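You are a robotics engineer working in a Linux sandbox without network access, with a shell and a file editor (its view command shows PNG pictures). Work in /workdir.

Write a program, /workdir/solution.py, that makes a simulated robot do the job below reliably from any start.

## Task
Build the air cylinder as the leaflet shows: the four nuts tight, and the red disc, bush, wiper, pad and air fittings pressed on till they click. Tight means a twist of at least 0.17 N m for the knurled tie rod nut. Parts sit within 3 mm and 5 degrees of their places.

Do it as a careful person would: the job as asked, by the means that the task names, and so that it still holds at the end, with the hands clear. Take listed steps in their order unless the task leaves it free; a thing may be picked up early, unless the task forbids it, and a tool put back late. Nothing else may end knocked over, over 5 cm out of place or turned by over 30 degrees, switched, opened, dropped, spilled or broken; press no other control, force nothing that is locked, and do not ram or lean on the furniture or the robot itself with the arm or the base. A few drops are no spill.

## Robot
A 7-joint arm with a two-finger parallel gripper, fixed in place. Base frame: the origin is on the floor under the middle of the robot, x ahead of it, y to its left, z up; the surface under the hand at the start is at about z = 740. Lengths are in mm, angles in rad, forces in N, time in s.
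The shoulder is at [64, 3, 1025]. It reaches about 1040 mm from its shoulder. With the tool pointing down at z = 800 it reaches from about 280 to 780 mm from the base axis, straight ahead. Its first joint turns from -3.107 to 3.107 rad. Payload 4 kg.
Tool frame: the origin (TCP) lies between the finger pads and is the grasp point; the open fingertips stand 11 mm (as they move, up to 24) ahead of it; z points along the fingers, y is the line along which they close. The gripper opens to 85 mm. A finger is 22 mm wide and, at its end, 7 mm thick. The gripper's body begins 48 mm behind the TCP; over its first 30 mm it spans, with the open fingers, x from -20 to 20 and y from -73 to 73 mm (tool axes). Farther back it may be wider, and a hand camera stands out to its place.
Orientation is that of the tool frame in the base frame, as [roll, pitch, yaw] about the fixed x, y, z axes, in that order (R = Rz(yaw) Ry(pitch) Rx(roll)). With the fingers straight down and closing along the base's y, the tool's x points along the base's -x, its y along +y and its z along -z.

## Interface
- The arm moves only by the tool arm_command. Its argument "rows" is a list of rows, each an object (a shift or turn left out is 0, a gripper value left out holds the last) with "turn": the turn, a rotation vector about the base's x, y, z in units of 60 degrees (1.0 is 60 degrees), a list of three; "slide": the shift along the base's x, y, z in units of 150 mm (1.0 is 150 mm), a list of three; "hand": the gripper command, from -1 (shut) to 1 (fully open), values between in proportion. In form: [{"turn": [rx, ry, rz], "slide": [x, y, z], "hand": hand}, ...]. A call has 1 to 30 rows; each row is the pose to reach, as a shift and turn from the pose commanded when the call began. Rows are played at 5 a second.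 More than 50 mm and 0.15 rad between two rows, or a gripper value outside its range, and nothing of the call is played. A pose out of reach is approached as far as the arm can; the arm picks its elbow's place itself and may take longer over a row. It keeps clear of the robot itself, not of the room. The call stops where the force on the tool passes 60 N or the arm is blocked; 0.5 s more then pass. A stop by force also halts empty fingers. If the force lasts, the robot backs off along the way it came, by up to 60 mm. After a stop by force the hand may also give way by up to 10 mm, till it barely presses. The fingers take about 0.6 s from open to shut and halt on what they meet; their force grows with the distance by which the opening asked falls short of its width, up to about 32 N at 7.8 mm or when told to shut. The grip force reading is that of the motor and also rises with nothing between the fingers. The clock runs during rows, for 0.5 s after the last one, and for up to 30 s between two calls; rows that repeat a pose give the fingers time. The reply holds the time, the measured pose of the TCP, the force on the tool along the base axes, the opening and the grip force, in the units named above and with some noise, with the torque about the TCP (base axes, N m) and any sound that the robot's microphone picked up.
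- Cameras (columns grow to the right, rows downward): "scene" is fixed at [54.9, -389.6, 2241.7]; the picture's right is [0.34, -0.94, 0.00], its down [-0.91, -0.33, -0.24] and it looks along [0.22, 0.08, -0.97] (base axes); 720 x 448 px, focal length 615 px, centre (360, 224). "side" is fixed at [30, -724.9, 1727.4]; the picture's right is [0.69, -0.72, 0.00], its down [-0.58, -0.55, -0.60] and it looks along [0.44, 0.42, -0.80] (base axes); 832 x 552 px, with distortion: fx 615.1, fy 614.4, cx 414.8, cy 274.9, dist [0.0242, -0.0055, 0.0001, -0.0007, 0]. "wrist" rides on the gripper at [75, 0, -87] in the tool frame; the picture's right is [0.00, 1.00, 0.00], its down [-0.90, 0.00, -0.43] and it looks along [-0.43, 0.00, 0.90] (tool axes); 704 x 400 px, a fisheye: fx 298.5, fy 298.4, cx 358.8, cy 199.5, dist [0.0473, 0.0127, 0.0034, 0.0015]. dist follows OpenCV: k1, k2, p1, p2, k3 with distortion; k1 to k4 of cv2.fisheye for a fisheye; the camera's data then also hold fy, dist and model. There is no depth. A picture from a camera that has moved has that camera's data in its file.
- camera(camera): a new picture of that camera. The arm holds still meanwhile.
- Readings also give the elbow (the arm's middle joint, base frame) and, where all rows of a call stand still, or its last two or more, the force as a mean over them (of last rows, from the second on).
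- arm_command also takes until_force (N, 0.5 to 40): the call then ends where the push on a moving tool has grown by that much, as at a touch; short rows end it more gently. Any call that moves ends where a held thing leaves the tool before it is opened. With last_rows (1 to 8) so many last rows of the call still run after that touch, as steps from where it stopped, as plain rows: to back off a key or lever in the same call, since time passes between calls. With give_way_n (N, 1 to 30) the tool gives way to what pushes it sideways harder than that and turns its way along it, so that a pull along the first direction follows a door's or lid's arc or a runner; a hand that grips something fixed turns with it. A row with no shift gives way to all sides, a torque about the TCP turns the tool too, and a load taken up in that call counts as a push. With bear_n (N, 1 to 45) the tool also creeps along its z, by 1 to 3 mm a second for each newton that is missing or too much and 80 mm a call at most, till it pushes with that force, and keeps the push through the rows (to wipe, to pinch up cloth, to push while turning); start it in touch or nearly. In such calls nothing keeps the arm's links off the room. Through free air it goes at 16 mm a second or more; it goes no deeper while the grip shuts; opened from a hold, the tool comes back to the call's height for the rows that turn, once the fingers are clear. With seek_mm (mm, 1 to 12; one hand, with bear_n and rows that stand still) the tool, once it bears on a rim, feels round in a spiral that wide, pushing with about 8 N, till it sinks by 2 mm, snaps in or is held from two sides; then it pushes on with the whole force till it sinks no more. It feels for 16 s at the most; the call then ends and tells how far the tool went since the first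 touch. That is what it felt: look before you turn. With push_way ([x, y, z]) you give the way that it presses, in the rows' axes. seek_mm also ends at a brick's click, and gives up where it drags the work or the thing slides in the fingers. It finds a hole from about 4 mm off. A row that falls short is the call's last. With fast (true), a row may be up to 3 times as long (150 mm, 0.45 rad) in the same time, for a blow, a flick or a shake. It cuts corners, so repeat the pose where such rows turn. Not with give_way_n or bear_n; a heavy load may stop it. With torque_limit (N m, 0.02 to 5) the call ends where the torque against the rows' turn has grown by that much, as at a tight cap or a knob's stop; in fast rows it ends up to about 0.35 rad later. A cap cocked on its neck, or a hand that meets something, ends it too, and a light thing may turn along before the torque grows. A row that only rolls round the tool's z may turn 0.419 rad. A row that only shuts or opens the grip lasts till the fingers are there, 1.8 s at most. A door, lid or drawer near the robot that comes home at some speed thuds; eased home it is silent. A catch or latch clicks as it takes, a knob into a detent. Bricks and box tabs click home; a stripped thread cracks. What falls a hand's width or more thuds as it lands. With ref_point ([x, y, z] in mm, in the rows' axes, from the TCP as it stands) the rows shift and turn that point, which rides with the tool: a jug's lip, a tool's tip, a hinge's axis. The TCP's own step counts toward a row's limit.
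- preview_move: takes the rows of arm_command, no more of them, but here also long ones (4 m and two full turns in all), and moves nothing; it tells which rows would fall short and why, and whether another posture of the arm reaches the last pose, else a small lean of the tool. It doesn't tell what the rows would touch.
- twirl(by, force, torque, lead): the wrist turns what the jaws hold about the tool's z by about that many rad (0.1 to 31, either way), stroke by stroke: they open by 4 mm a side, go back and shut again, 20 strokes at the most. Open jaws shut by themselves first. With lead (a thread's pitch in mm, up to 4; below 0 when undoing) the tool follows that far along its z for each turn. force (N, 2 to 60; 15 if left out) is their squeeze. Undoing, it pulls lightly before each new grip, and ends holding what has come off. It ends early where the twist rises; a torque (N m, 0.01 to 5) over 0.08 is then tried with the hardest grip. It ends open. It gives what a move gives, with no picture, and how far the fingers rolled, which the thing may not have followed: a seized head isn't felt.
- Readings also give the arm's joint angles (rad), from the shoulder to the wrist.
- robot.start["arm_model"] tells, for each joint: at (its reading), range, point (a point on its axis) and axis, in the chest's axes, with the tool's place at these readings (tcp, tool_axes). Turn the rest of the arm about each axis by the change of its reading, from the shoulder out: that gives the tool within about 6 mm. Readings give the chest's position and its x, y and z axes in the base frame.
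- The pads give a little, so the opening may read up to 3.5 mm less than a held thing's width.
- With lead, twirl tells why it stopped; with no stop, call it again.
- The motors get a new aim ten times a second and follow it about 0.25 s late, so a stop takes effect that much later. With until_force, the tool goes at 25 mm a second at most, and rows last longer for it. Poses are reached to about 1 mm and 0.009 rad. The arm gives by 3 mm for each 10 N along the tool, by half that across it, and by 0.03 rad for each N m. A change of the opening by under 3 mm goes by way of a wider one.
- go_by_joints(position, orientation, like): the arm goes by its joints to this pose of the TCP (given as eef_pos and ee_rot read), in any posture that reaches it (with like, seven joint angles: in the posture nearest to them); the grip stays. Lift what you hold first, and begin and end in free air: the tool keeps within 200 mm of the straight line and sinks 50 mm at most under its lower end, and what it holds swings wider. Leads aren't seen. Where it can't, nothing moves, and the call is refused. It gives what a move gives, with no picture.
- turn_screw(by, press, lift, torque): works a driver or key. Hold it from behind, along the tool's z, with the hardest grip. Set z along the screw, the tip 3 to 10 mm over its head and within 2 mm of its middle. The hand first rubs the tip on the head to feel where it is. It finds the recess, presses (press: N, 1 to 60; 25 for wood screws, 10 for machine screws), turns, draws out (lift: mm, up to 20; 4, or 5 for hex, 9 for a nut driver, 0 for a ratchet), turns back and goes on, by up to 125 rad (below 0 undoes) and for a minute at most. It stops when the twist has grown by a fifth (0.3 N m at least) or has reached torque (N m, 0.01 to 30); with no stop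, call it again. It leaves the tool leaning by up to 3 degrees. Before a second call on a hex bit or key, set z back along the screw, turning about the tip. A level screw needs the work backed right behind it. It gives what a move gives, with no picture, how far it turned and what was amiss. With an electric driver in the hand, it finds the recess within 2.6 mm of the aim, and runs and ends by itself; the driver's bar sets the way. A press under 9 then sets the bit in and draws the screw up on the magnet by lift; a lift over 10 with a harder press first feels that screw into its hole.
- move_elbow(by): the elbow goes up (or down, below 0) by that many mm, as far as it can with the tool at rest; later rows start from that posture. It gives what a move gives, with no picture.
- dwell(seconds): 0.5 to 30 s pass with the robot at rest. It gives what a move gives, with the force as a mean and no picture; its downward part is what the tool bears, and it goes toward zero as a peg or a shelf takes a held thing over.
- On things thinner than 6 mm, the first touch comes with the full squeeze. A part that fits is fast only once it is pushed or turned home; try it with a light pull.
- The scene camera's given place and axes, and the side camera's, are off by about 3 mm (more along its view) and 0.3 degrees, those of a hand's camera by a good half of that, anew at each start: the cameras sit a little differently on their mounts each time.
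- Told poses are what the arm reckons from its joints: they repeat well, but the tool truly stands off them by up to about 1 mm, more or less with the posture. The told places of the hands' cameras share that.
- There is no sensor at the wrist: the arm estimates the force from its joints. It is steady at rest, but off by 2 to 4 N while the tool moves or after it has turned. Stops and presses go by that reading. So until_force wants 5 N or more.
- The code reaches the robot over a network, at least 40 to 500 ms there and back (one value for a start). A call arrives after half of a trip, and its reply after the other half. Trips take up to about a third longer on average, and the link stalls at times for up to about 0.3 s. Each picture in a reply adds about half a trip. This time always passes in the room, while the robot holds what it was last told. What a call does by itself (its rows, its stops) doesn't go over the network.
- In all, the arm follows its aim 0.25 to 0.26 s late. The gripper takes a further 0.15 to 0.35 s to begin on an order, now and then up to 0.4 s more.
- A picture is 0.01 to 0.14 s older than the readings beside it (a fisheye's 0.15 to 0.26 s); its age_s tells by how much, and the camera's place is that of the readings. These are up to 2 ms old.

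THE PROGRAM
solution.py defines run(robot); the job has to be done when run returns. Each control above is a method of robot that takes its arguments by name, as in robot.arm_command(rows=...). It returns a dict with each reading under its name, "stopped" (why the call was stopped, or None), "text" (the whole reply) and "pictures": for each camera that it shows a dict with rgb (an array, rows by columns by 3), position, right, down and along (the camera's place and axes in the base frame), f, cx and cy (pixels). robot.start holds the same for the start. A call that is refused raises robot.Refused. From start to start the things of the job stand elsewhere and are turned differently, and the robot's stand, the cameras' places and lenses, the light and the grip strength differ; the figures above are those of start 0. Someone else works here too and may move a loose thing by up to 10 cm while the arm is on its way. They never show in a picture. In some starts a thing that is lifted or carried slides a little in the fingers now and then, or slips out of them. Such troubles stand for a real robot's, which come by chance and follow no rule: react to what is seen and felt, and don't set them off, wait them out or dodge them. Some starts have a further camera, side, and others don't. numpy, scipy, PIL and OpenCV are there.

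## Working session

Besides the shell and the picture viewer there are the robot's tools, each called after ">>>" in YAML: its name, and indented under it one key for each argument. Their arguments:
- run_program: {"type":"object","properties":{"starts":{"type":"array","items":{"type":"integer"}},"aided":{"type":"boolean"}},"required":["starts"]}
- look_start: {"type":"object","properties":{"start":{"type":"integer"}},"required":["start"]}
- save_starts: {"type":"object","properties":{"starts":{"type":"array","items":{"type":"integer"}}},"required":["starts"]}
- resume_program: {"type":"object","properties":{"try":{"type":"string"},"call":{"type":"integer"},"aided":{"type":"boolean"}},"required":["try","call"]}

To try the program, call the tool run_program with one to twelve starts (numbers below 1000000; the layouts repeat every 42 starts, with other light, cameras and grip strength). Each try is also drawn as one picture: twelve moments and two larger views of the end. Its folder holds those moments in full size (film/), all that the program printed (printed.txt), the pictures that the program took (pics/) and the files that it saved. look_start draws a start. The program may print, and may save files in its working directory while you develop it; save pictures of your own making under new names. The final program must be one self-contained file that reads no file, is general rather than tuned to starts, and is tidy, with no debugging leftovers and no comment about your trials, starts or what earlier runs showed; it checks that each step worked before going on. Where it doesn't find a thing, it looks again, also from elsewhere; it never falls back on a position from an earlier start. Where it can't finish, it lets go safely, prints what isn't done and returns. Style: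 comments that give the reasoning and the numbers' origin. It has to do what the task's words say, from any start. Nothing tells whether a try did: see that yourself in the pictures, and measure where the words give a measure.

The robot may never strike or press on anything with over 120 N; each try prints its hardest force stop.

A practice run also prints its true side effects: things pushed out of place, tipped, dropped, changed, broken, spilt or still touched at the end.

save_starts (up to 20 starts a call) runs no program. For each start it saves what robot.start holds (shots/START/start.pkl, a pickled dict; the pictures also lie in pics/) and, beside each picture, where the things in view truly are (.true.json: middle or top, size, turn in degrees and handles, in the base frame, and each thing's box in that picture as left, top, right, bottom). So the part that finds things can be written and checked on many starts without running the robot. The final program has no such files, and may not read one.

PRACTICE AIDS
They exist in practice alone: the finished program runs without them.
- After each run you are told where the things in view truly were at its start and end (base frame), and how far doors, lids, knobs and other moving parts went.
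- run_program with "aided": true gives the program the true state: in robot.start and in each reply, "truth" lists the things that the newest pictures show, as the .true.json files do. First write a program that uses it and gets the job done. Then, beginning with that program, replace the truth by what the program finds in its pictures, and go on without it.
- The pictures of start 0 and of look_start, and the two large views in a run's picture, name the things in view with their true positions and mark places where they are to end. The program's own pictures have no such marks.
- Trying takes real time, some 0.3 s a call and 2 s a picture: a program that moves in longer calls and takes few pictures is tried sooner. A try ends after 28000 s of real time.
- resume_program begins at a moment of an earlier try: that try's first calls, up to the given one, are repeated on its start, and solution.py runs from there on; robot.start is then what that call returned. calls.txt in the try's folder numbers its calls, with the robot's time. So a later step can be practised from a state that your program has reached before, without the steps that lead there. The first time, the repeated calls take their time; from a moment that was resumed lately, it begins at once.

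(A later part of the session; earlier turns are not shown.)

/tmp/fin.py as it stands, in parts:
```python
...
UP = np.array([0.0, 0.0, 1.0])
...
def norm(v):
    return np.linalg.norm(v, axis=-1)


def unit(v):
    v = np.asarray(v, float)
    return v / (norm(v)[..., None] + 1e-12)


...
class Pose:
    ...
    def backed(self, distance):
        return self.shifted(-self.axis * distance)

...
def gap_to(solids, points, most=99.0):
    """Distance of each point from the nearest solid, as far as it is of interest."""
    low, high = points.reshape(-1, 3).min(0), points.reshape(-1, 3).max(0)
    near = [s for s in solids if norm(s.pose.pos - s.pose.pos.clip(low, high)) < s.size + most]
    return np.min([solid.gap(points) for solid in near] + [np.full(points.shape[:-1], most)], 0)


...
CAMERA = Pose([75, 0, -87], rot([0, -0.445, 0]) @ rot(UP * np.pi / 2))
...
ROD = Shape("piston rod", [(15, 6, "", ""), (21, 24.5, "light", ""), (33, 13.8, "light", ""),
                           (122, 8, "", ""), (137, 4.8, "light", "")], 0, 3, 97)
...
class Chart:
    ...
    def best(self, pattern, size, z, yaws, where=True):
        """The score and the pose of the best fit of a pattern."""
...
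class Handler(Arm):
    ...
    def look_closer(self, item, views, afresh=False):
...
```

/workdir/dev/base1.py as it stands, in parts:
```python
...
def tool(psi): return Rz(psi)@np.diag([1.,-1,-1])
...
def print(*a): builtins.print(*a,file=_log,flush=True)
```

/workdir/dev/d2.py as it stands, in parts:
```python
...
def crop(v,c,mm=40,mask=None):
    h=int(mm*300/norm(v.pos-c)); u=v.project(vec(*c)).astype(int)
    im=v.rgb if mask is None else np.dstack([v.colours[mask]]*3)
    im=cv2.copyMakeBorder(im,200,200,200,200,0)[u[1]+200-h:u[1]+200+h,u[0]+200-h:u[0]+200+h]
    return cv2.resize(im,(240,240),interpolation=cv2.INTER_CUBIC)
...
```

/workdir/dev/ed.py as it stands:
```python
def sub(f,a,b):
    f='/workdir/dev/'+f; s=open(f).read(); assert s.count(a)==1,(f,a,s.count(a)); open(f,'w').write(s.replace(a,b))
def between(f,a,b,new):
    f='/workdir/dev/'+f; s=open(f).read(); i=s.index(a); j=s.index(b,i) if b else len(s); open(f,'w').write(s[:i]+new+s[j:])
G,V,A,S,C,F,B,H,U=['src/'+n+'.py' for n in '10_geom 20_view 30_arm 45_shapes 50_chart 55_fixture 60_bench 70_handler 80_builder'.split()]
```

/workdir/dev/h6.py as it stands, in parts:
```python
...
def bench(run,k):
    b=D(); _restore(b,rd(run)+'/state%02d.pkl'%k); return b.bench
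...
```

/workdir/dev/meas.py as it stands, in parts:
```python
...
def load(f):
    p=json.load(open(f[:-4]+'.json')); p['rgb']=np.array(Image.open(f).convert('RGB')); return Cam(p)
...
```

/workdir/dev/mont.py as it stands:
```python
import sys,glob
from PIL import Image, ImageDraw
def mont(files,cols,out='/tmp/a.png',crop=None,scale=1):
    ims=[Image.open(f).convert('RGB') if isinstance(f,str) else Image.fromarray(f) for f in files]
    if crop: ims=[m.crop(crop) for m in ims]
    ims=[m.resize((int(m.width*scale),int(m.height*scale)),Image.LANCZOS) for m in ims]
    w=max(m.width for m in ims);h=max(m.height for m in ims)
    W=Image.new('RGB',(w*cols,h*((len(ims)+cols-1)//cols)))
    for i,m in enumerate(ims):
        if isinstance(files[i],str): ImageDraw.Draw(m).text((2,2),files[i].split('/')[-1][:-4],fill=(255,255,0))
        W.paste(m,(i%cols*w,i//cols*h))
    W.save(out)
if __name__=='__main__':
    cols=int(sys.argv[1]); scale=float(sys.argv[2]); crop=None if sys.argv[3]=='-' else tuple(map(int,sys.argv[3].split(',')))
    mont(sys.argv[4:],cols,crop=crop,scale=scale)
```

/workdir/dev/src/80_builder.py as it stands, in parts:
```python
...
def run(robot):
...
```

View /tmp/ends.png

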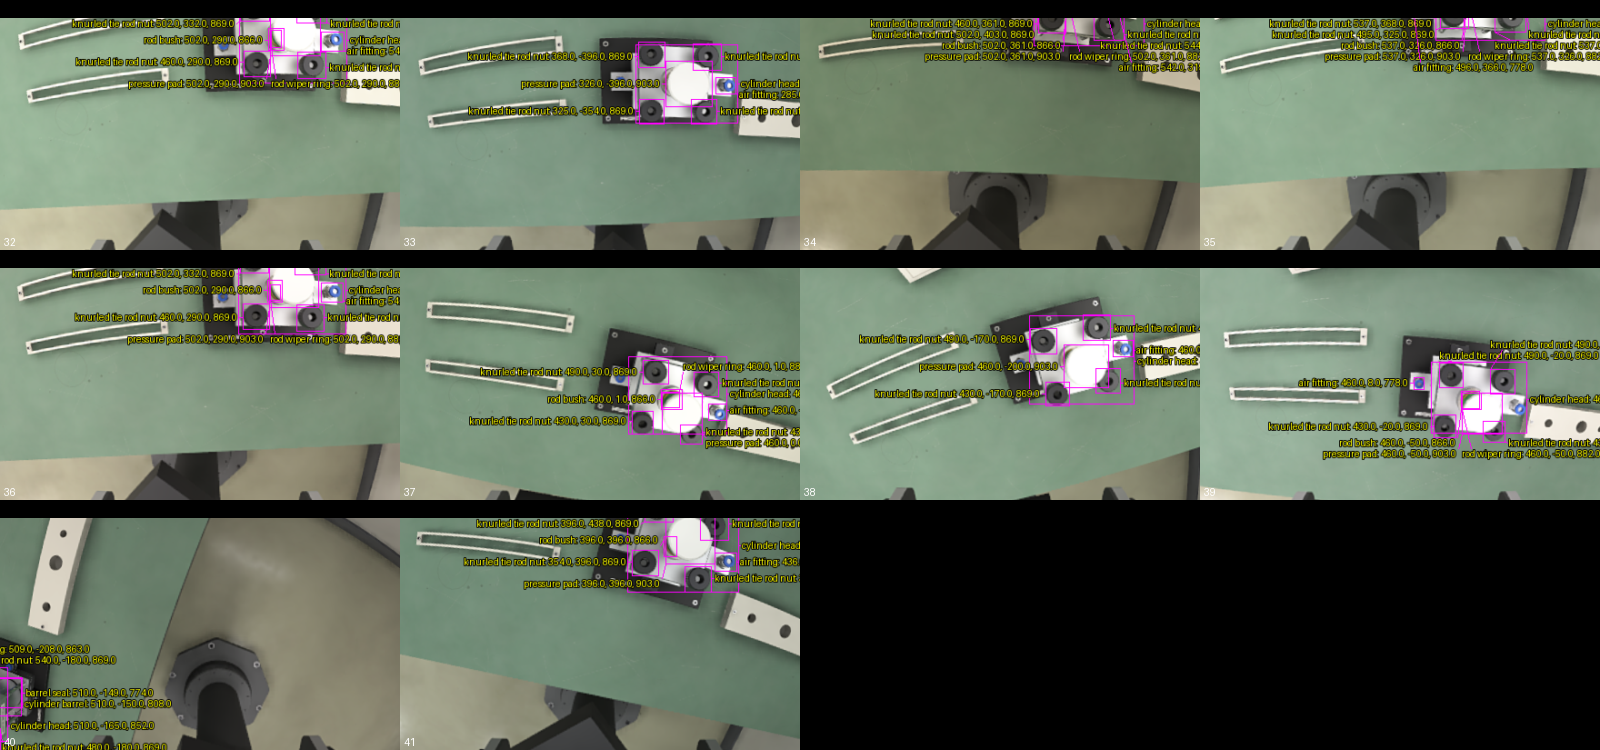

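View /workdir/runs/055_start40/film.png

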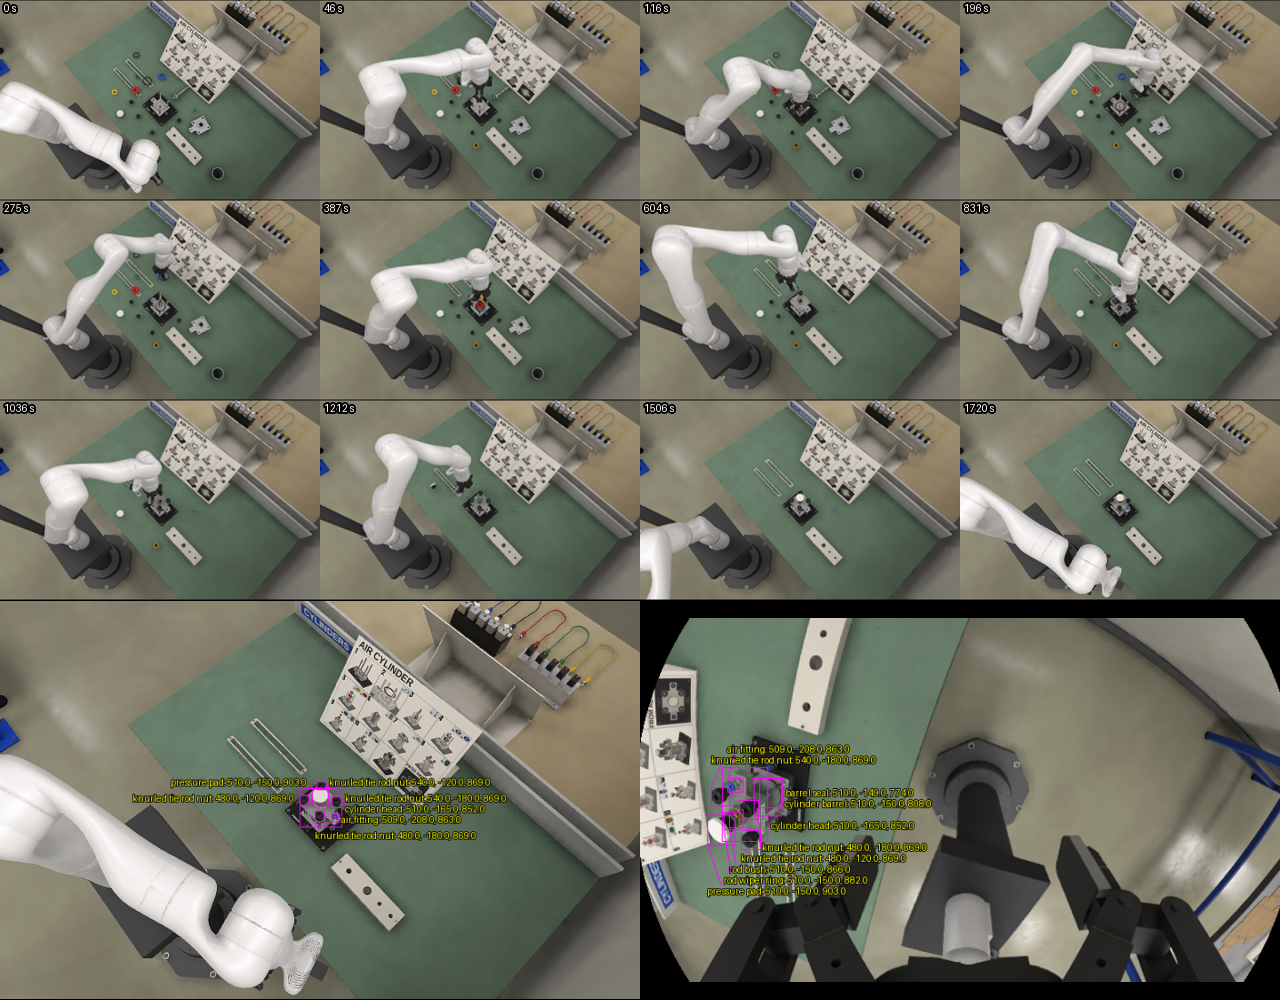

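```bash
cd /workdir; ls runs/055_start33/film; python - <<'E'
from PIL import Image, ImageDraw
import glob
print(Image.open(sorted(glob.glob('/workdir/runs/055_start33/film/*'))[-1]).size)
E
P=($(ls runs/055_start40/pics/*_wrist.png | sort -V)); echo ${P[@]:14:5}; python dev/mont.py 2 1 - ${P[14]} ${P[15]} ${P[16]} ${P[17]}
```

```text
00_0s.png
01_51s.png
02_113s.png
03_146s.png
04_206s.png
05_292s.png
06_410s.png
07_574s.png
08_799s.png
09_946s.png
10_1107s.png
11_1268s.png
(640, 400)
runs/055_start40/pics/036_wrist.png runs/055_start40/pics/038_wrist.png runs/055_start40/pics/041_wrist.png runs/055_start40/pics/043_wrist.png runs/055_start40/pics/046_wrist.png
```

View /tmp/a.png

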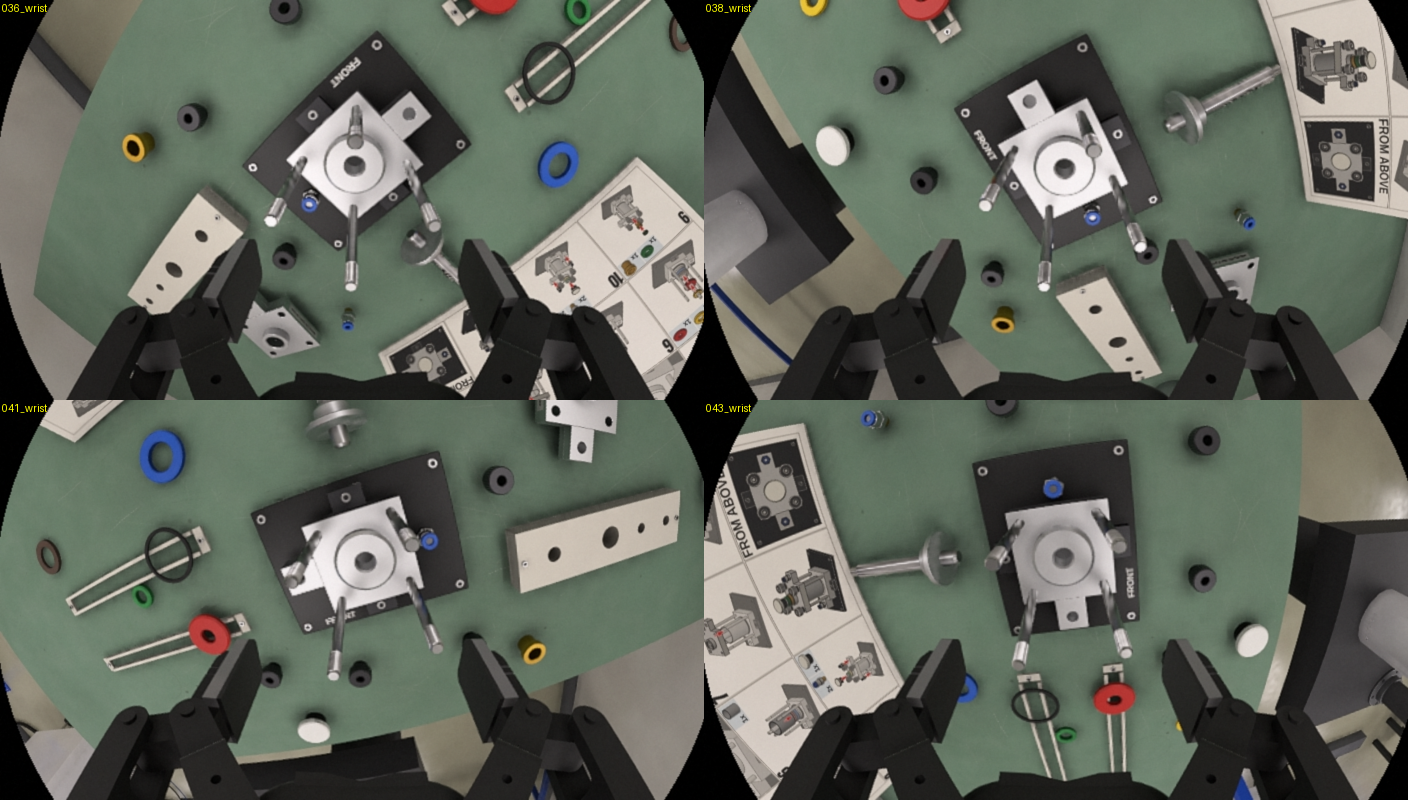

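```bash
cd /workdir; grep -n "def locate" -A18 dev/src/70_handler.py | tail -9; grep -n "^    def " dev/src/70_handler.py | tail -18; sed -n '/    def pick(/,/    def check_hold/p' dev/src/70_handler.py; sed -n 46,56p dev/src/80_builder.py
```

```text
184-        if not bench.known(shape):
185-            raise Defeat(f"the {shape.name} is nowhere to be seen")
186-        return min(bench.known(shape),
187-                   key=lambda item: (item.lying, norm(item.middle - self.tool.pos)))
188-
189-    def hand_cost(self, tool, openings, solids, back=0):
190-        """The crowding of the hand on its way to a pose from so far back; inf if it can't be.
191-        The fingertips may come right down to the bench, the rest of the hand should not."""
192-        cloud = np.concatenate([hand_cloud(opening) for opening in openings])
154:    def search_near(self, place, shape):
169:    def search_bench(self, radius, _):
174:    def locate(self, shape):
189:    def hand_cost(self, tool, openings, solids, back=0):
203:    def raising(self, item, tool):
212:    def plan_grip(self, item, misfit_of):
241:    def make_room(self, item):
254:    def shove(self, item):
283:    def miss(self, item, why):
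288:    def look_closer(self, item, views, afresh=False):
297:    def close_in(self, item, misfit_of):
330:    def pick(self, item, misfit_of):
361:    def check_hold(self):
387:    def ways_down(self):
398:    def regrip_cost(self, lying, solids):
405:    def free_place(self):
440:    def put_down(self):
450:    def let_go(self):
    def pick(self, item, misfit_of):
        """Grips and lifts a part. The opening tells whether it is in the fingers; the pads give
        by up to 3.5 mm."""
        item, grip = self.close_in(item, misfit_of)
        shape, before = item.shape, self.aim
        trouble = self.touch(grip) and norm(grip.pos - self.tool.pos) > 2.5
        if not trouble:
            # Well short of the width gives the full force, and the fingers don't snap shut on a
            # slip. On a lying part the pads may cover its widest band.
            self.set_opening(shape.width - 14)
            trouble = not shape.width - 3.5 < self.opening < 2 * shape.radius + 2.5
        if trouble:
            on_neck = shape is NUT and item.pose.axis[2] > 0.9 and 14 < self.opening < 18
            self.set_opening(shape.width + PLAY)
            self.move(before)
            if on_neck:
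                item.pose = item.overturned()
                raise Setback("a nut stands on its head")
            if any(norm(bad.pos - grip.pos) < 30 for bad in self.bad_grips):
                self.shove(item)
            self.bad_grips.append(grip)
            self.miss(item, "could not be got between the fingers")
        self.bench.items.remove(item)
        self.shape, self.held = shape, squeezed(shape, self.tool.inverse() * item.pose)
        self.picked_at = item.middle
        log('HELD', shape.name, self.held.pos, 'pitch %.3f' % pitch_of(self.held))  # DEV
        if shape is ROD and item.lying and not misfit_of(self.held):
            self.follow(self.raising(item, self.aim))
        else:
            self.move(self.aim.backed(30), 15)

    def check_hold(self):

    def __init__(self, robot):
        super().__init__(robot)
        self.way_out, self.holds, self.pulled_off = None, {}, set()
        self.jobs = [(action, step) for action, steps in (
            (self.fit, INSIDE + NUTS), (self.tighten, NUTS), (self.retighten, NUTS),
            (self.fit, OUTSIDE)) for step in steps]

    def build(self):
        """Tries each job until it works, putting right what each setback leaves."""
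        failures, upset = Counter(), False
```

```bash
cd /workdir; cat > dev/crop.py <<'E'
# crop.py: crops round a world point from a run's own pictures
import glob,json,numpy as np,cv2
from PIL import Image, ImageDraw
def crops(run,pt,first=0,near=260,half=45,size=200):
    out=[]
    for f in sorted(glob.glob(f'/workdir/runs/{run}/pics/*_wrist.json'),key=lambda f:int(f.split('/')[-1].split('_')[0])):
        k=int(f.split('/')[-1].split('_')[0]); c=json.load(open(f)); d=np.array(pt)-c['position']
        v=np.array([c['right'],c['down'],c['along']])@d
        if k<first or np.linalg.norm(d)>near or v[2]<20: continue
        K=np.array([[c['f'],0,c['cx']],[0,c['fy'],c['cy']],[0,0,1]])
        u=cv2.fisheye.projectPoints(v.reshape(1,1,3),np.zeros(3),np.zeros(3),K,np.array(c['dist']))[0].ravel()
        if not(10<u[0]<694 and 10<u[1]<380): continue
        h=half*c['f']/np.linalg.norm(d)
        im=Image.open(f[:-4]+'png').convert('RGB').crop((u[0]-h,u[1]-h,u[0]+h,u[1]+h)).resize((size,size),Image.BICUBIC)
        ImageDraw.Draw(im).text((3,3),f'{run[-2:]} {k}',fill='yellow'); out.append(im)
    return out
def sheet(ims,cols=7):
    s=ims[0].size[0]; W=Image.new('RGB',(cols*s,-(-len(ims)//cols)*s))
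    for k,im in enumerate(ims): W.paste(im,(k%cols*s,k//cols*s))
    W.save('/tmp/a.png')
E
cd dev; python -c "
from crop import *
c=crops('055_start40',(510,-203,765),640,280); print(len(c)); sheet(c[:14])"
```

```text
14
```

View /tmp/a.png

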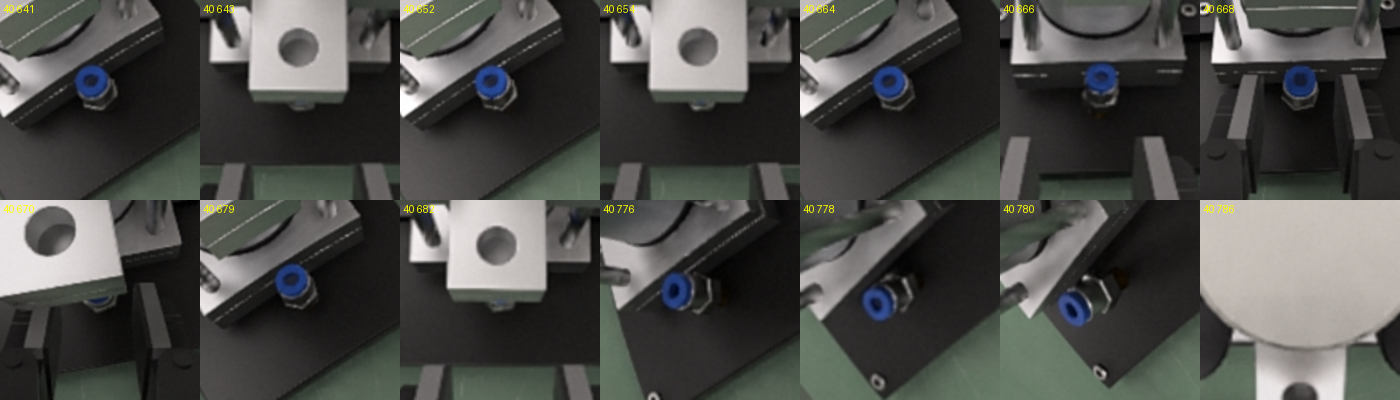

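```bash
cd /workdir; sed -n 212,329p dev/src/70_handler.py; grep -n "def gap_to" -A16 dev/src/*.py | cut -d- -f3-; grep -n "def obstacles" -A22 dev/src/60_bench.py | cut -d- -f2-
```

```text
    def plan_grip(self, item, misfit_of):
        """The best grip, if any: one that suits the fitting, else one that comes near it, with
        room for the hand, little lean, little turning, and unlike those that have failed."""
        shape, choices = item.shape, []
        for lean in np.radians([0, *range(9, 64, 6)]):
            for tool in [*item.grips(lean), *item.grips(-lean)] if lean else item.grips(0.0):
                misfit = misfit_of(tool.inverse() * item.pose, 0.06)
                cost = (12 + 6 * misfit) * (misfit > 0) + lean + 0.3 * norm(self.aim.turn_to(tool))
                cost += 3 * sum(abs(bad.axes[:, 1] @ tool.axes[:, 1]) > 0.93
                                for bad in self.bad_grips if norm(bad.pos - tool.pos) < 8)
                if shape is ROD and item.lying and misfit:  # only carried: it must balance
                    cost += 0.3 * abs(item.pose.into(tool.out(UP * 17))[2] - ROD.balance) + 7 * lean
                choices.append((cost, misfit, tool))
        best, solids = (np.inf, None), self.bench.obstacles(item, 0)
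        openings = shape.width, shape.width + PLAY
        for cost, misfit, tool in sorted(choices, key=lambda choice: choice[0]):
            if cost >= best[0]:
                break
            # Where there is room under a thin ring, the fingertips reach past it.
            for deeper in (2, 0) if shape.flat else (0,):
                grip = tool.backed(-deeper)
                total = cost + 0.8 * (not deeper) + self.hand_cost(grip, openings, solids, 60)
                if shape is ROD and item.lying and not misfit and total < best[0]:
                    total += max(self.hand_cost(pose, openings[:1], solids)
                                 for pose in self.raising(item, grip)[::2])
                if total < best[0]:
                    best = total, grip
        return best[1]

    def make_room(self, item):
        """Takes the nearest neighbour of a part away, or else pushes the part itself."""
        def any_grip(*_):
            return 1.0
        cloud = item.pose.out(item.shape.cloud)
        gaps = {other: gap_to(other.solids, cloud).min() for other in self.bench.items}
        for other in sorted(gaps, key=gaps.get):
            if other is not item and gaps[other] < 35 and self.plan_grip(other, any_grip):
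                self.pick(other, any_grip)
                return self.put_down()
        self.shove(item)
        self.miss(item, "can't be reached")

    def shove(self, item):
        """Pushes a part that the fingers can't get round toward the open, if there is a way."""
        bench, best = self.bench, (np.inf, None, None)
        solids, cloud = bench.obstacles(item), item.pose.out(item.shape.cloud) + 3 * UP
        for way in heading(bench.fixture.axes[:, 0]) + np.arange(16) * np.pi / 8:
            push = level(way) * 70
            gaps = [gap_to(solids, cloud + push * share).min() for share in np.linspace(0, 1, 12)]
            if min(gaps) < min(gaps[0], 1) - 1.5 or not bench.open_mat(item.middle + push, 40):
                continue
            room = min(50, gap_to(solids, at_height(item.middle + push, bench.z + 4)))
            behind = item.middle + level(way) * (((cloud - item.middle) @ level(way)).min() - 11)
            for yaw in (way + np.pi / 2, way - np.pi / 2):
                for lean in [(x, y, 0) for x in (0, 0.5, -0.5) for y in (0, 0.5, -0.5)]:
                    start = Pose(at_height(behind, cloud[:, 2].min() + 8 * norm(lean)),
                                 hand_axes(yaw, lean)).backed(tip_ahead(0))
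                    cost = norm(lean) - 0.05 * room + 0.01 * abs(self.radius(behind + push) - 480)
                    if cost < best[0]:
                        cost += max(self.hand_cost(start.shifted(push * share), [0], solids, 45)
                                    for share in np.linspace(0, 1, 5))
                    if cost < best[0]:
                        best = cost, start, push
        _, start, push = best
        log('NOTE shove', best[0], push)  # DEV
        if start:
            self.travel(start.backed(45), 0)
            self.touch(start)
            self.touch(self.aim.shifted(push), 8)
            self.touch(self.aim.backed(45), 10)

    def miss(self, item, why):
        self.bench.items.remove(item)
        self.lost_at = item.middle
        raise Setback(f"the {item.shape.name} {why}")

    def look_closer(self, item, views, afresh=False):
        view = self.look()
        self.bench.screen([view], item.middle[2], set(self.bench.items) - {item})
        seen = self.bench.recheck(item, views + [view], afresh)
        if seen is None:
            self.bench.refuted.append(item)
            self.miss(item, "is not where it was")
        return seen, list(seen.views)

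    def close_in(self, item, misfit_of):
        """Looks at a part from afar and from just before the grip; gives it and the grip. Seen
        aslant, a small part looks alike any way up, so one that fell is first seen from above."""
        shape, views, pose = item.shape, [], None
        opening = shape.width + PLAY
        if item.lying and shape is not ROD or shape.stubby and item not in self.bench.first_items:
            out = at_height(item.middle - self.bench.fixture.pos, 0)
            eye = item.middle + unit(out) * max(0, 140 - norm(out))  # past the head's overhang
            pose = self.overlook(self.bearing(eye), self.radius(eye), 200)
            self.travel(self.made_safe(pose, hand_cloud(opening)), opening)
            item, views = self.look_closer(item, views, afresh=True)
        for count in range(7):
            grip = self.plan_grip(item, misfit_of)
            if grip is None:
                self.make_room(item)
                raise Setback(f"the {shape.name} is hemmed in")
            near = grip.backed(14 + (shape.width if item.lying else shape.height - shape.tips))
            slack = max(1, count - 2)  # some parts' fits keep wavering a little
            if count and (norm(pose.turn_to(near)) < 0.15 * slack
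                          and norm(near.pos - pose.pos) < 6 * slack):
                return item, grip
            pose = near if count else self.made_safe(near.backed(70), hand_cloud(opening))
            if not count or norm(self.aim.turn_to(pose)) > 0.3:
                self.travel(pose, opening)
            elif self.touch(pose, 10):
                self.bad_grips.append(grip)
                self.move(self.aim.backed(30), 15)
                self.miss(item, "could not be got at")
            before, (item, views) = item, self.look_closer(item, views)
            if shape.stubby and norm(item.middle - before.middle) > 15:
                raise Setback(f"the {shape.name} has moved")
        self.miss(item, "can't be made out")

dev/src/10_geom.py:160:def gap_to(solids, points, most=99.0):
    """Distance of each point from the nearest solid, as far as it is of interest."""
    low, high = points.reshape(-1, 3).min(0), points.reshape(-1, 3).max(0)
    near = [s for s in solids if norm(s.pose.pos - s.pose.pos.clip(low, high)) < s.size + most]
    return np.min([solid.gap(points) for solid in near] + [np.full(points.shape[:-1], most)], 0)


108:    def obstacles(self, but=None, under=200):
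        """What the hand keeps off. Loose parts tip over, and tie rods would pass between the
        points of its cloud, so both get a margin. So much room under the cylinder's overhangs
        counts as solid, so that the way straight up is always free."""
        loose = [solid for item in self.items if item is not but for solid in item.solids]
        return (self.low + [solid.grown(3, 0) for solid in loose + self.tall]
                + [solid.grown(0, under) for item in self.built.values() for solid in item.solids])

    def screen(self, views, z, loose=()):
        """Rules out the pixels where the cylinder or these parts hide things at this height."""
        for item in [*self.built.values(), *loose]:
            points = item.pose.out(item.shape.cloud)
            for view in views if points[:, 2].max() > z + 5 else []:
                view.hide(points[points[:, 2] > z])

    def fit(self, shape, pose, views):
        """The item at about this pose."""
        middle = pose.out(UP * shape.height / 2)
        floor = self.floor(pose.out(UP * shape.balance))[2]
        guesses = [pose, Pose(at_height(pose.pos, floor - shape.lowest(pose.axis)), pose.axes)]
        if shape is HEAD or abs(pose.axis[2]) < 0.5:
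            guesses += [guesses[1].turned(UP * (a + b), middle)
                        for a in np.arange(-2, 3) * (0.03 if shape in (HEAD, ROD) else 0.1)
```

```bash
cd /workdir/dev; cp -r src src_v2; python - <<'E'
from ed import *
sub(B,'''    def screen(self, views, z, loose=()):''','''    def sight(self, item, eye):
        """By how much, from 0 to 12 mm, the line from an eye to a part clears the cylinder."""
        solids = [solid for built in self.built.values() for solid in built.solids]
        line = np.linspace(item.middle + 30 * unit(eye - item.middle), eye, 40)
        return max(0, gap_to(solids, line, 12).min())

    def screen(self, views, z, loose=()):''')
sub(H,'''        """The best grip, if any: one that suits the fitting, else one that comes near it, with
        room for the hand, little lean, little turning, and unlike those that have failed."""''','''        """The best grip, if any: one that suits the fitting, else one that comes near it, with
        room for the hand, the part in view on the way in, little lean, little turning, and
        unlike those that have failed."""''')
sub(H,'''                if shape is ROD and item.lying and not misfit and total < best[0]:
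''','''                for back in (25, 95) if total < best[0] else ():
                    total += 0.2 * (12 - self.bench.sight(item, grip.backed(back).out(CAMERA.pos)))
                if shape is ROD and item.lying and not misfit and total < best[0]:
''')
sub(H,'''        aslant, a small part looks alike any way up, so one that fell is first seen from above."""
''','''        aslant, a small part looks alike any way up, so one that fell is first seen from above.
        So is one under the head's overhang, which may hide it from the later looks."""
''')
sub(H,'''        if item.lying and shape is not ROD or shape.stubby and item not in self.bench.first_items:
''','''        if (item.lying and shape is not ROD or shape.stubby and item not in self.bench.first_items
                or not self.bench.sight(item, item.middle + 200 * UP)):
''')
sub(H,'''            before, (item, views) = item, self.look_closer(item, views)
''','''            if views and not self.bench.sight(item, self.tool.out(CAMERA.pos)):
                continue
            before, (item, views) = item, self.look_closer(item, views)
''')
E
./fin /tmp/fin.py; ./mk
python - <<'E'
from crop import *
ims=[]
for n,pt in ((33,(367,-355,785)),(34,(461,402,785)),(35,(578,285,868)),(41,(355,437,785))):
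    c=crops(f'055_start{n}',pt,480,400); ims+=c[-2:]
for n in (33,34,35,41):
    im=Image.open(sorted(glob.glob(f'/workdir/runs/055_start{n}/film/*'))[-1]).convert('RGB')
    ims.append(im.crop((280,170,360,250)).resize((200,200),Image.BICUBIC))
sheet(ims,8)
E
```

```text
2244 lines 114256 bytes
```

View /tmp/a.png

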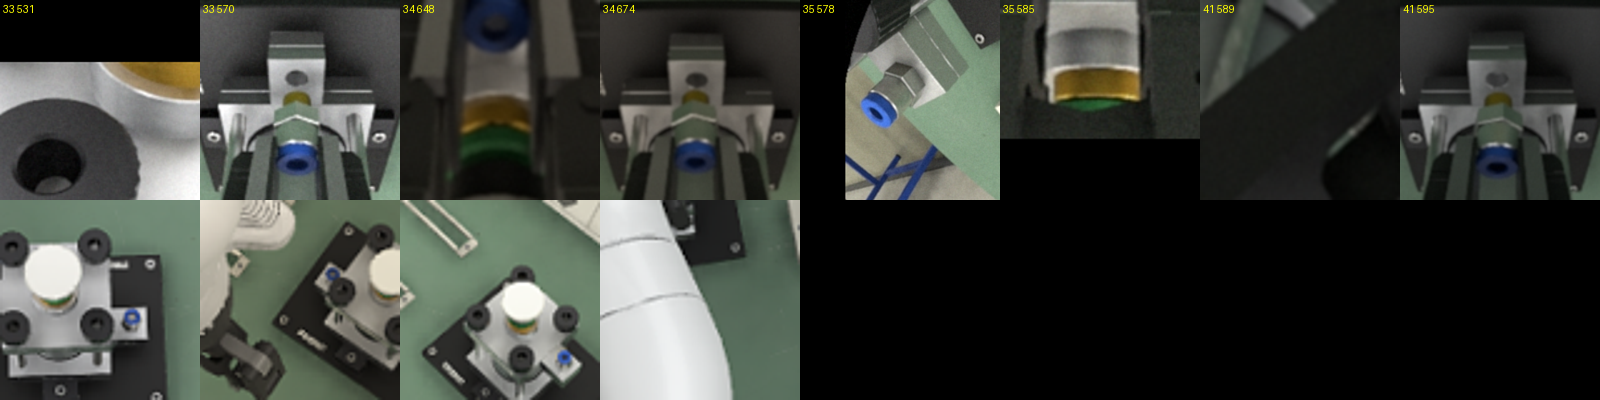

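>>> run_program:
  starts: [40,82,124,37]
  aided: true

```text
start 40: the program ran to its end; ended at 1517 s after 675 calls; force stops 0; side effects: none; picture: runs/056_start40/film.png
truly, at the start (base frame, mm): barrel seal middle [570.0, 35.0, 750.0], turned -90.0 degrees; piston rod middle [666.0, -161.0, 756.0], turned -89.0 degrees; piston seal middle [659.0, -1.0, 744.0], turned -70.0 degrees; sensor ring middle [641.0, 228.0, 743.0], turned -88.0 degrees; cushion ring middle [375.0, 112.0, 743.0], turned -69.0 degrees; cylinder barrel middle [482.0, -607.0, 772.0], turned 172.0 degrees; cylinder head middle [595.0, -375.0, 758.0], turned 165.0 degrees; retaining disc middle [476.0, 35.0, 752.0], turned -95.0 degrees; knurled tie rod nut middle [384.0, -105.0, 751.0], turned -29.0 degrees; knurled tie rod nut middle [409.0, -11.0, 751.0], turned -17.0 degrees; knurled tie rod nut middle [381.0, -230.0, 751.0], turned 57.0 degrees; knurled tie rod nut middle [539.0, -278.0, 751.0], turned -101.0 degrees; rod bush middle [350.0, -297.0, 752.0], turned -20.0 degrees; rod wiper ring middle [542.0, 100.0, 744.0], turned -57.0 degrees; pressure pad middle [316.0, -24.0, 752.0], turned -99.0 degrees; air fitting middle [651.0, -294.0, 755.0], turned -40.0 degrees
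truly, at the end (base frame, mm): barrel seal middle [509.0, -150.0, 774.0], turned -90.0 degrees; piston rod middle [510.0, -150.0, 835.0], turned 169.0 degrees; piston seal middle [510.0, -150.0, 792.0], turned -56.0 degrees; sensor ring middle [510.0, -150.0, 799.0], turned -87.0 degrees; cushion ring middle [510.0, -149.0, 813.0], turned -109.0 degrees; cylinder barrel middle [510.0, -150.0, 808.0], turned 168.0 degrees; cylinder head middle [510.0, -165.0, 852.0], turned -90.0 degrees; retaining disc middle [510.0, -150.0, 806.0], turned -99.0 degrees; knurled tie rod nut middle [480.0, -180.0, 869.0], turned -31.0 degrees; knurled tie rod nut middle [480.0, -120.0, 869.0], turned -41.0 degrees; knurled tie rod nut middle [540.0, -180.0, 869.0], turned 60.0 degrees; knurled tie rod nut middle [540.0, -120.0, 869.0], turned -110.0 degrees; rod bush middle [510.0, -150.0, 866.0], turned -68.0 degrees; rod wiper ring middle [510.0, -150.0, 882.0], turned -56.0 degrees; pressure pad middle [510.0, -150.0, 903.0], turned -160.0 degrees; air fitting middle [510.0, -92.0, 778.0], turned -9.0 degrees
Trying again to fit the air fitting: the air fitting could not be got between the fingers.

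start 82: the program ran to its end; ended at 1698 s after 693 calls; force stops 0; side effects: none; picture: runs/056_start82/film.png
truly, at the start (base frame, mm): barrel seal middle [570.0, 35.0, 750.0], turned -90.0 degrees; piston rod middle [666.0, -161.0, 756.0], turned -89.0 degrees; piston seal middle [659.0, -1.0, 744.0], turned -70.0 degrees; sensor ring middle [641.0, 228.0, 743.0], turned -88.0 degrees; cushion ring middle [375.0, 112.0, 743.0], turned -69.0 degrees; cylinder barrel middle [482.0, -607.0, 772.0], turned 172.0 degrees; cylinder head middle [595.0, -375.0, 758.0], turned 165.0 degrees; retaining disc middle [476.0, 35.0, 752.0], turned -95.0 degrees; knurled tie rod nut middle [384.0, -105.0, 751.0], turned -29.0 degrees; knurled tie rod nut middle [409.0, -11.0, 751.0], turned -17.0 degrees; knurled tie rod nut middle [381.0, -230.0, 751.0], turned 57.0 degrees; knurled tie rod nut middle [539.0, -278.0, 751.0], turned -101.0 degrees; rod bush middle [350.0, -296.0, 752.0], turned -20.0 degrees; rod wiper ring middle [542.0, 100.0, 744.0], turned -57.0 degrees; pressure pad middle [316.0, -24.0, 752.0], turned -99.0 degrees; air fitting middle [651.0, -294.0, 755.0], turned -40.0 degrees
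truly, at the end (base frame, mm): barrel seal middle [510.0, -150.0, 774.0], turned -90.0 degrees; piston rod middle [510.0, -150.0, 836.0], turned 168.0 degrees; piston seal middle [510.0, -150.0, 792.0], turned -57.0 degrees; cushion ring middle [510.0, -150.0, 813.0], turned -19.0 degrees; cylinder barrel middle [510.0, -149.0, 808.0], turned 169.0 degrees; cylinder head middle [510.0, -164.0, 852.0], turned -90.0 degrees; retaining disc middle [510.0, -150.0, 806.0], turned -79.0 degrees; knurled tie rod nut middle [480.0, -180.0, 869.0], turned -21.0 degrees; knurled tie rod nut middle [480.0, -120.0, 869.0], turned -34.0 degrees; knurled tie rod nut middle [540.0, -180.0, 869.0], turned 69.0 degrees; knurled tie rod nut middle [540.0, -120.0, 869.0], turned -110.0 degrees; rod bush middle [510.0, -149.0, 866.0], turned -67.0 degrees; rod wiper ring middle [510.0, -149.0, 882.0], turned -56.0 degrees; pressure pad middle [510.0, -150.0, 903.0], turned -128.0 degrees; air fitting middle [510.0, -92.0, 778.0], turned -11.0 degrees; air fitting middle [510.0, -207.0, 864.0], turned 101.0 degrees
Trying again to fit the piston rod: the piston rod is not where it was.
Trying again to fit the air fitting: the air fitting could not be got between the fingers.

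start 124: the program ran to its end; ended at 1489 s after 688 calls; force stops 0; side effects: none; picture: runs/056_start124/film.png
truly, at the start (base frame, mm): barrel seal middle [570.0, 35.0, 750.0], turned -90.0 degrees; piston rod middle [666.0, -161.0, 756.0], turned -89.0 degrees; piston seal middle [659.0, -1.0, 744.0], turned -70.0 degrees; sensor ring middle [641.0, 228.0, 743.0], turned -88.0 degrees; cushion ring middle [375.0, 112.0, 743.0], turned -69.0 degrees; cylinder barrel middle [482.0, -607.0, 772.0], turned 172.0 degrees; cylinder head middle [595.0, -375.0, 758.0], turned 165.0 degrees; retaining disc middle [476.0, 35.0, 752.0], turned -95.0 degrees; knurled tie rod nut middle [384.0, -105.0, 751.0], turned -29.0 degrees; knurled tie rod nut middle [409.0, -11.0, 751.0], turned -17.0 degrees; knurled tie rod nut middle [381.0, -230.0, 751.0], turned 57.0 degrees; knurled tie rod nut middle [539.0, -278.0, 751.0], turned -101.0 degrees; rod bush middle [350.0, -297.0, 752.0], turned -20.0 degrees; rod wiper ring middle [542.0, 100.0, 744.0], turned -57.0 degrees; pressure pad middle [316.0, -24.0, 752.0], turned -99.0 degrees; air fitting middle [651.0, -294.0, 755.0], turned -40.0 degrees
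truly, at the end (base frame, mm): barrel seal middle [509.0, -149.0, 774.0], turned -90.0 degrees; piston rod middle [510.0, -150.0, 835.0], turned 146.0 degrees; piston seal middle [510.0, -150.0, 792.0], turned -109.0 degrees; sensor ring middle [510.0, -150.0, 799.0], turned -87.0 degrees; cushion ring middle [510.0, -150.0, 813.0], turned -19.0 degrees; cylinder barrel middle [510.0, -150.0, 808.0], turned 169.0 degrees; cylinder head middle [510.0, -165.0, 852.0], turned -91.0 degrees; retaining disc middle [510.0, -150.0, 806.0], turned -100.0 degrees; knurled tie rod nut middle [480.0, -180.0, 869.0], turned -31.0 degrees; knurled tie rod nut middle [480.0, -120.0, 869.0], turned -40.0 degrees; knurled tie rod nut middle [540.0, -180.0, 869.0], turned 62.0 degrees; knurled tie rod nut middle [540.0, -120.0, 869.0], turned -107.0 degrees; rod bush middle [510.0, -150.0, 866.0], turned -67.0 degrees; rod wiper ring middle [510.0, -150.0, 882.0], turned -55.0 degrees; pressure pad middle [510.0, -150.0, 903.0], turned -127.0 degrees; air fitting middle [510.0, -92.0, 778.0], turned -12.0 degrees
Trying again to fit the piston seal: the piston seal is not where it was.

start 37: the program ran to its end; ended at 1251 s after 580 calls; force stops 0; side effects: none; picture: runs/056_start37/film.png
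truly, at the start (base frame, mm): barrel seal middle [537.0, 121.0, 744.0], turned -111.0 degrees; piston rod middle [404.0, -384.0, 808.0], turned 100.0 degrees; piston seal middle [500.0, 260.0, 750.0], turned -93.0 degrees; sensor ring middle [432.0, 396.0, 748.0], turned -68.0 degrees; cushion ring middle [347.0, 293.0, 743.0], turned -110.0 degrees; cylinder barrel middle [332.0, 98.0, 772.0], turned 156.0 degrees; cylinder head middle [619.0, -332.0, 758.0], turned -169.0 degrees; retaining disc middle [425.0, 185.0, 752.0], turned -90.0 degrees; knurled tie rod nut middle [271.0, 265.0, 751.0], turned -76.0 degrees; knurled tie rod nut middle [556.0, -182.0, 751.0], turned -27.0 degrees; knurled tie rod nut middle [285.0, -262.0, 751.0], turned 122.0 degrees; knurled tie rod nut middle [272.0, -39.0, 751.0], turned 66.0 degrees; rod bush middle [290.0, -117.0, 752.0], turned -58.0 degrees; rod wiper ring middle [441.0, 316.0, 750.0], turned -90.0 degrees; pressure pad middle [314.0, 202.0, 752.0], turned 178.0 degrees; air fitting middle [543.0, -29.0, 755.0], turned -80.0 degrees
truly, at the end (base frame, mm): barrel seal middle [460.0, 0.0, 774.0], turned -105.0 degrees; piston rod middle [460.0, 0.0, 835.0], turned 100.0 degrees; piston seal middle [460.0, 0.0, 792.0], turned -125.0 degrees; sensor ring middle [460.0, 0.0, 799.0], turned -50.0 degrees; cushion ring middle [460.0, 0.0, 813.0], turned -158.0 degrees; cylinder barrel middle [460.0, 1.0, 808.0], turned 156.0 degrees; cylinder head middle [460.0, -14.0, 852.0], turned -90.0 degrees; retaining disc middle [460.0, 0.0, 806.0], turned -90.0 degrees; knurled tie rod nut middle [430.0, 30.0, 869.0], turned -96.0 degrees; knurled tie rod nut middle [430.0, -30.0, 869.0], turned -37.0 degrees; knurled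 tie rod nut middle [490.0, -30.0, 869.0], turned 101.0 degrees; knurled tie rod nut middle [490.0, 30.0, 869.0], turned 36.0 degrees; rod bush middle [460.0, 1.0, 866.0], turned -45.0 degrees; rod wiper ring middle [460.0, 1.0, 882.0], turned -174.0 degrees; pressure pad middle [460.0, 0.0, 903.0], turned 177.0 degrees; air fitting middle [460.0, -57.0, 863.0], turned 11.0 degrees
```

```bash
cd /workdir/dev; ./sm 056 500; cat ../runs/056_*/printed.txt | cut -c1-160
```

```text
056_start124 snaps 6 tight 4 0:2seen 1:hold1 2:[the piston seal is not where it was] 2:6seen 5:2seen
056_start37 snaps 6 tight 4 0:2seen 23:5pecks
056_start40 snaps 6 tight 4 0:2seen 1:hold2 23:[the air fitting could not be got between the fingers]
056_start82 snaps 6 tight 4 1:[the piston rod is not where it was] 1:hold1 23:[the air fitting could not be got between the fingers]
Trying again to fit the piston seal: the piston seal is not where it was.
Trying again to fit the air fitting: the air fitting could not be got between the fingers.
Trying again to fit the piston rod: the piston rod is not where it was.
Trying again to fit the air fitting: the air fitting could not be got between the fingers.
```

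```bash
cd /workdir/dev; for s in 40 124; do sed -n '/^JOB 23/,/^JOB 24/p' ../runs/056_start$s/log.txt | grep -v "pic$\|TRUTH\|find" | sed 's/el .* t [0-9.]*//; s/  */ /g; s/the force on the tool/FORCE/' | cut -c1-150 | head -$([ $s = 40 ] && echo 30 || echo 12); done
```

```text
JOB 23 fit air fitting after call 602 real 1285
 #603 10 [493.1, -315.2, 828.5] y1.00 l0.00 -0.44 F [0.5, 2.1, 0.8] o 25.9 0.0 
 recheck air fitting 1 [ 509.65 -203.26 764.38] moved [ 0.1 -0.19 -0. ] tilt 0.0 s 0.87 False
 #605 29 [509.6, -260.5, 874.4] y-1.57 l0.00 0.57 F [0.2, 0.9, 0.8] o 25.9 0.0 
 recheck air fitting 2 [ 509.61 -203.3 764.38] moved [ 0.25 -0.39 0. ] tilt 0.0 s 0.62 True
 #607 15 until=10 [508.9, -220.3, 814.4] y-1.57 l0.00 0.57 F [-0.7, 0.6, -0.2] o 25.9 0.0 
 recheck air fitting 2 [ 508.95 -201.37 764.38] moved [-0.22 0.15 0. ] tilt 0.0 s 0.79 False
 #609 6 until=6 [508.9, -212.7, 799.8] y-1.57 l0.00 0.57 F [0.2, -3.2, -1.7] o 25.9 0.0 stopped in row 6: FORCE changed by as much as was asked; the c
 #610 2 [508.9, -212.7, 800.0] y-1.57 l0.00 0.58 F [1.5, -5.4, -4.0] o 25.9 0.1 
 #611 2 [509.1, -219.9, 816.6] y-1.57 l0.00 0.58 F [0.5, -1.2, -0.2] o 25.9 0.2 
SETBACK the air fitting could not be got between the fingers
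 #612 2 [508.9, -219.8, 816.2] y-1.57 l0.00 0.58 F [0.5, -1.0, 0.9] o 25.9 0.1 
 #613 30 [400.8, -282.7, 948.5] y0.94 l-0.00 -0.45 F [1.4, 0.6, -0.7] o 84.8 0.1 
 #614 1 [400.9, -282.9, 948.8] y0.94 l-0.00 -0.45 F [1.4, 0.7, -1.0] o 84.8 0.0 
 #616 7 [560.6, -257.3, 949.0] y1.15 l-0.00 -0.44 F [-0.2, -1.9, -0.3] o 84.8 0.0 
 #618 6 [484.5, -125.1, 949.0] y1.35 l-0.01 -0.45 F [0.8, -0.3, -1.9] o 84.8 0.0 
 #620 12 [492.7, -315.1, 828.4] y1.00 l0.00 -0.45 F [0.8, 0.3, -1.8] o 25.9 0.0 
 recheck air fitting 1 [ 509.81 -203.12 764.38] moved [ 0.42 -0.49 0. ] tilt 0.0 s 0.87 False
 #622 29 [510.0, -260.7, 874.0] y-1.57 l0.00 0.58 F [0.4, -0.6, -0.5] o 25.9 0.0 
 recheck air fitting 2 [ 509.8 -203.03 764.39] moved [-0.01 0.1 0.01] tilt 0.0 s 0.62 True
 #624 30 [509.5, -254.4, 896.4] y1.12 l-0.00 -0.77 F [1.1, -1.1, -1.7] o 25.9 0.1 
 #625 9 [509.3, -235.8, 803.5] y1.57 l-0.00 -1.00 F [-0.6, -0.3, -1.9] o 25.9 0.1 
 recheck air fitting 2 [ 509.85 -202.74 764.38] moved [ 0.5 -1.63 -0. ] tilt 0.0 s 0.67 False
 #627 30 [509.7, -245.5, 903.9] y-0.85 l-0.00 0.21 F [2.4, -0.3, -0.4] o 25.9 0.0 
 #628 12 [510.3, -222.2, 814.5] y-1.57 l0.00 0.58 F [0.2, -1.2, 0.6] o 25.9 0.1 
 recheck air fitting 3 [ 509.84 -202.46 764.38] moved [-0.01 0.29 0. ] tilt 0.0 s 0.73 False
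 #630 6 until=6 [509.7, -208.9, 793.0] y-1.57 l0.00 0.58 F [-0.2, -4.1, 0.8] o 25.9 0.1 
 #631 2 [508.8, -208.5, 792.2] y-1.57 l-0.00 0.58 F [-0.4, -2.8, 1.5] o 13.4 38.6 
HELD air fitting [18.09 -0. 38.73] pitch 0.579
 #632 4 [509.9, -223.8, 818.6] y-1.57 l-0.00 0.57 F [-0.5, 0.5, -0.5] o 13.4 38.8 
JOB 23 fit air fitting after call 635 real 1317
 #636 10 [491.2, -315.5, 828.8] y1.00 l-0.01 -0.45 F [-1.7, 0.1, -1.6] o 25.9 0.0 
 recheck air fitting 1 [ 509.32 -203.25 764.3 ] moved [0.16 0.35 0. ] tilt 0.0 s 0.92 False
 #638 29 [510.3, -261.1, 874.2] y-1.57 l-0.00 0.58 F [-0.1, -0.2, -0.5] o 25.9 0.0 
 recheck air fitting 2 [ 509.8 -203.01 764.31] moved [0.35 0.78 0.01] tilt 0.0 s 0.80 False
 #640 15 until=10 [510.0, -221.5, 815.3] y-1.57 l-0.00 0.58 F [-0.8, -0.7, 0.2] o 25.9 0.1 
 recheck air fitting 3 [ 509.9 -202.91 764.32] moved [0.1 0.1 0.01] tilt 0.0 s 0.80 False
 #642 6 until=6 [510.0, -210.1, 793.8] y-1.57 l-0.00 0.58 F [0.8, -2.9, 0.1] o 25.9 0.5 stopped in row 6: FORCE changed by as much as was asked; the c
 #643 2 [513.5, -209.8, 793.6] y-1.57 l-0.01 0.58 F [8.9, -5.5, -0.8] o 14.0 36.7 
HELD air fitting [18.35 -0. 40.38] pitch 0.583
 #644 4 [509.8, -224.8, 819.8] y-1.57 l0.00 0.57 F [-0.2, 1.5, -2.5] o 14.0 36.7 
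 #645 7 [510.1, -215.2, 913.6] y-1.57 l-0.00 0.59 F [0.5, 1.2, -0.2] o 14.0 37.6 
```

```bash
cd /workdir/dev; ./fin; cp ../solution.py final_v3.py; ls ../runs | sed 's/.*start//' | sort -nu | tr '\n' ' '
```

```text
2244 lines 114256 bytes
0 1 2 3 4 5 6 7 8 9 10 11 12 13 14 15 16 17 18 19 20 21 22 23 24 25 26 27 28 29 30 31 32 33 34 35 36 37 38 39 40 41 42 43 44 45 46 48 51 52 53 54 55 56 59 60 61 64 65 73 82 124 
```

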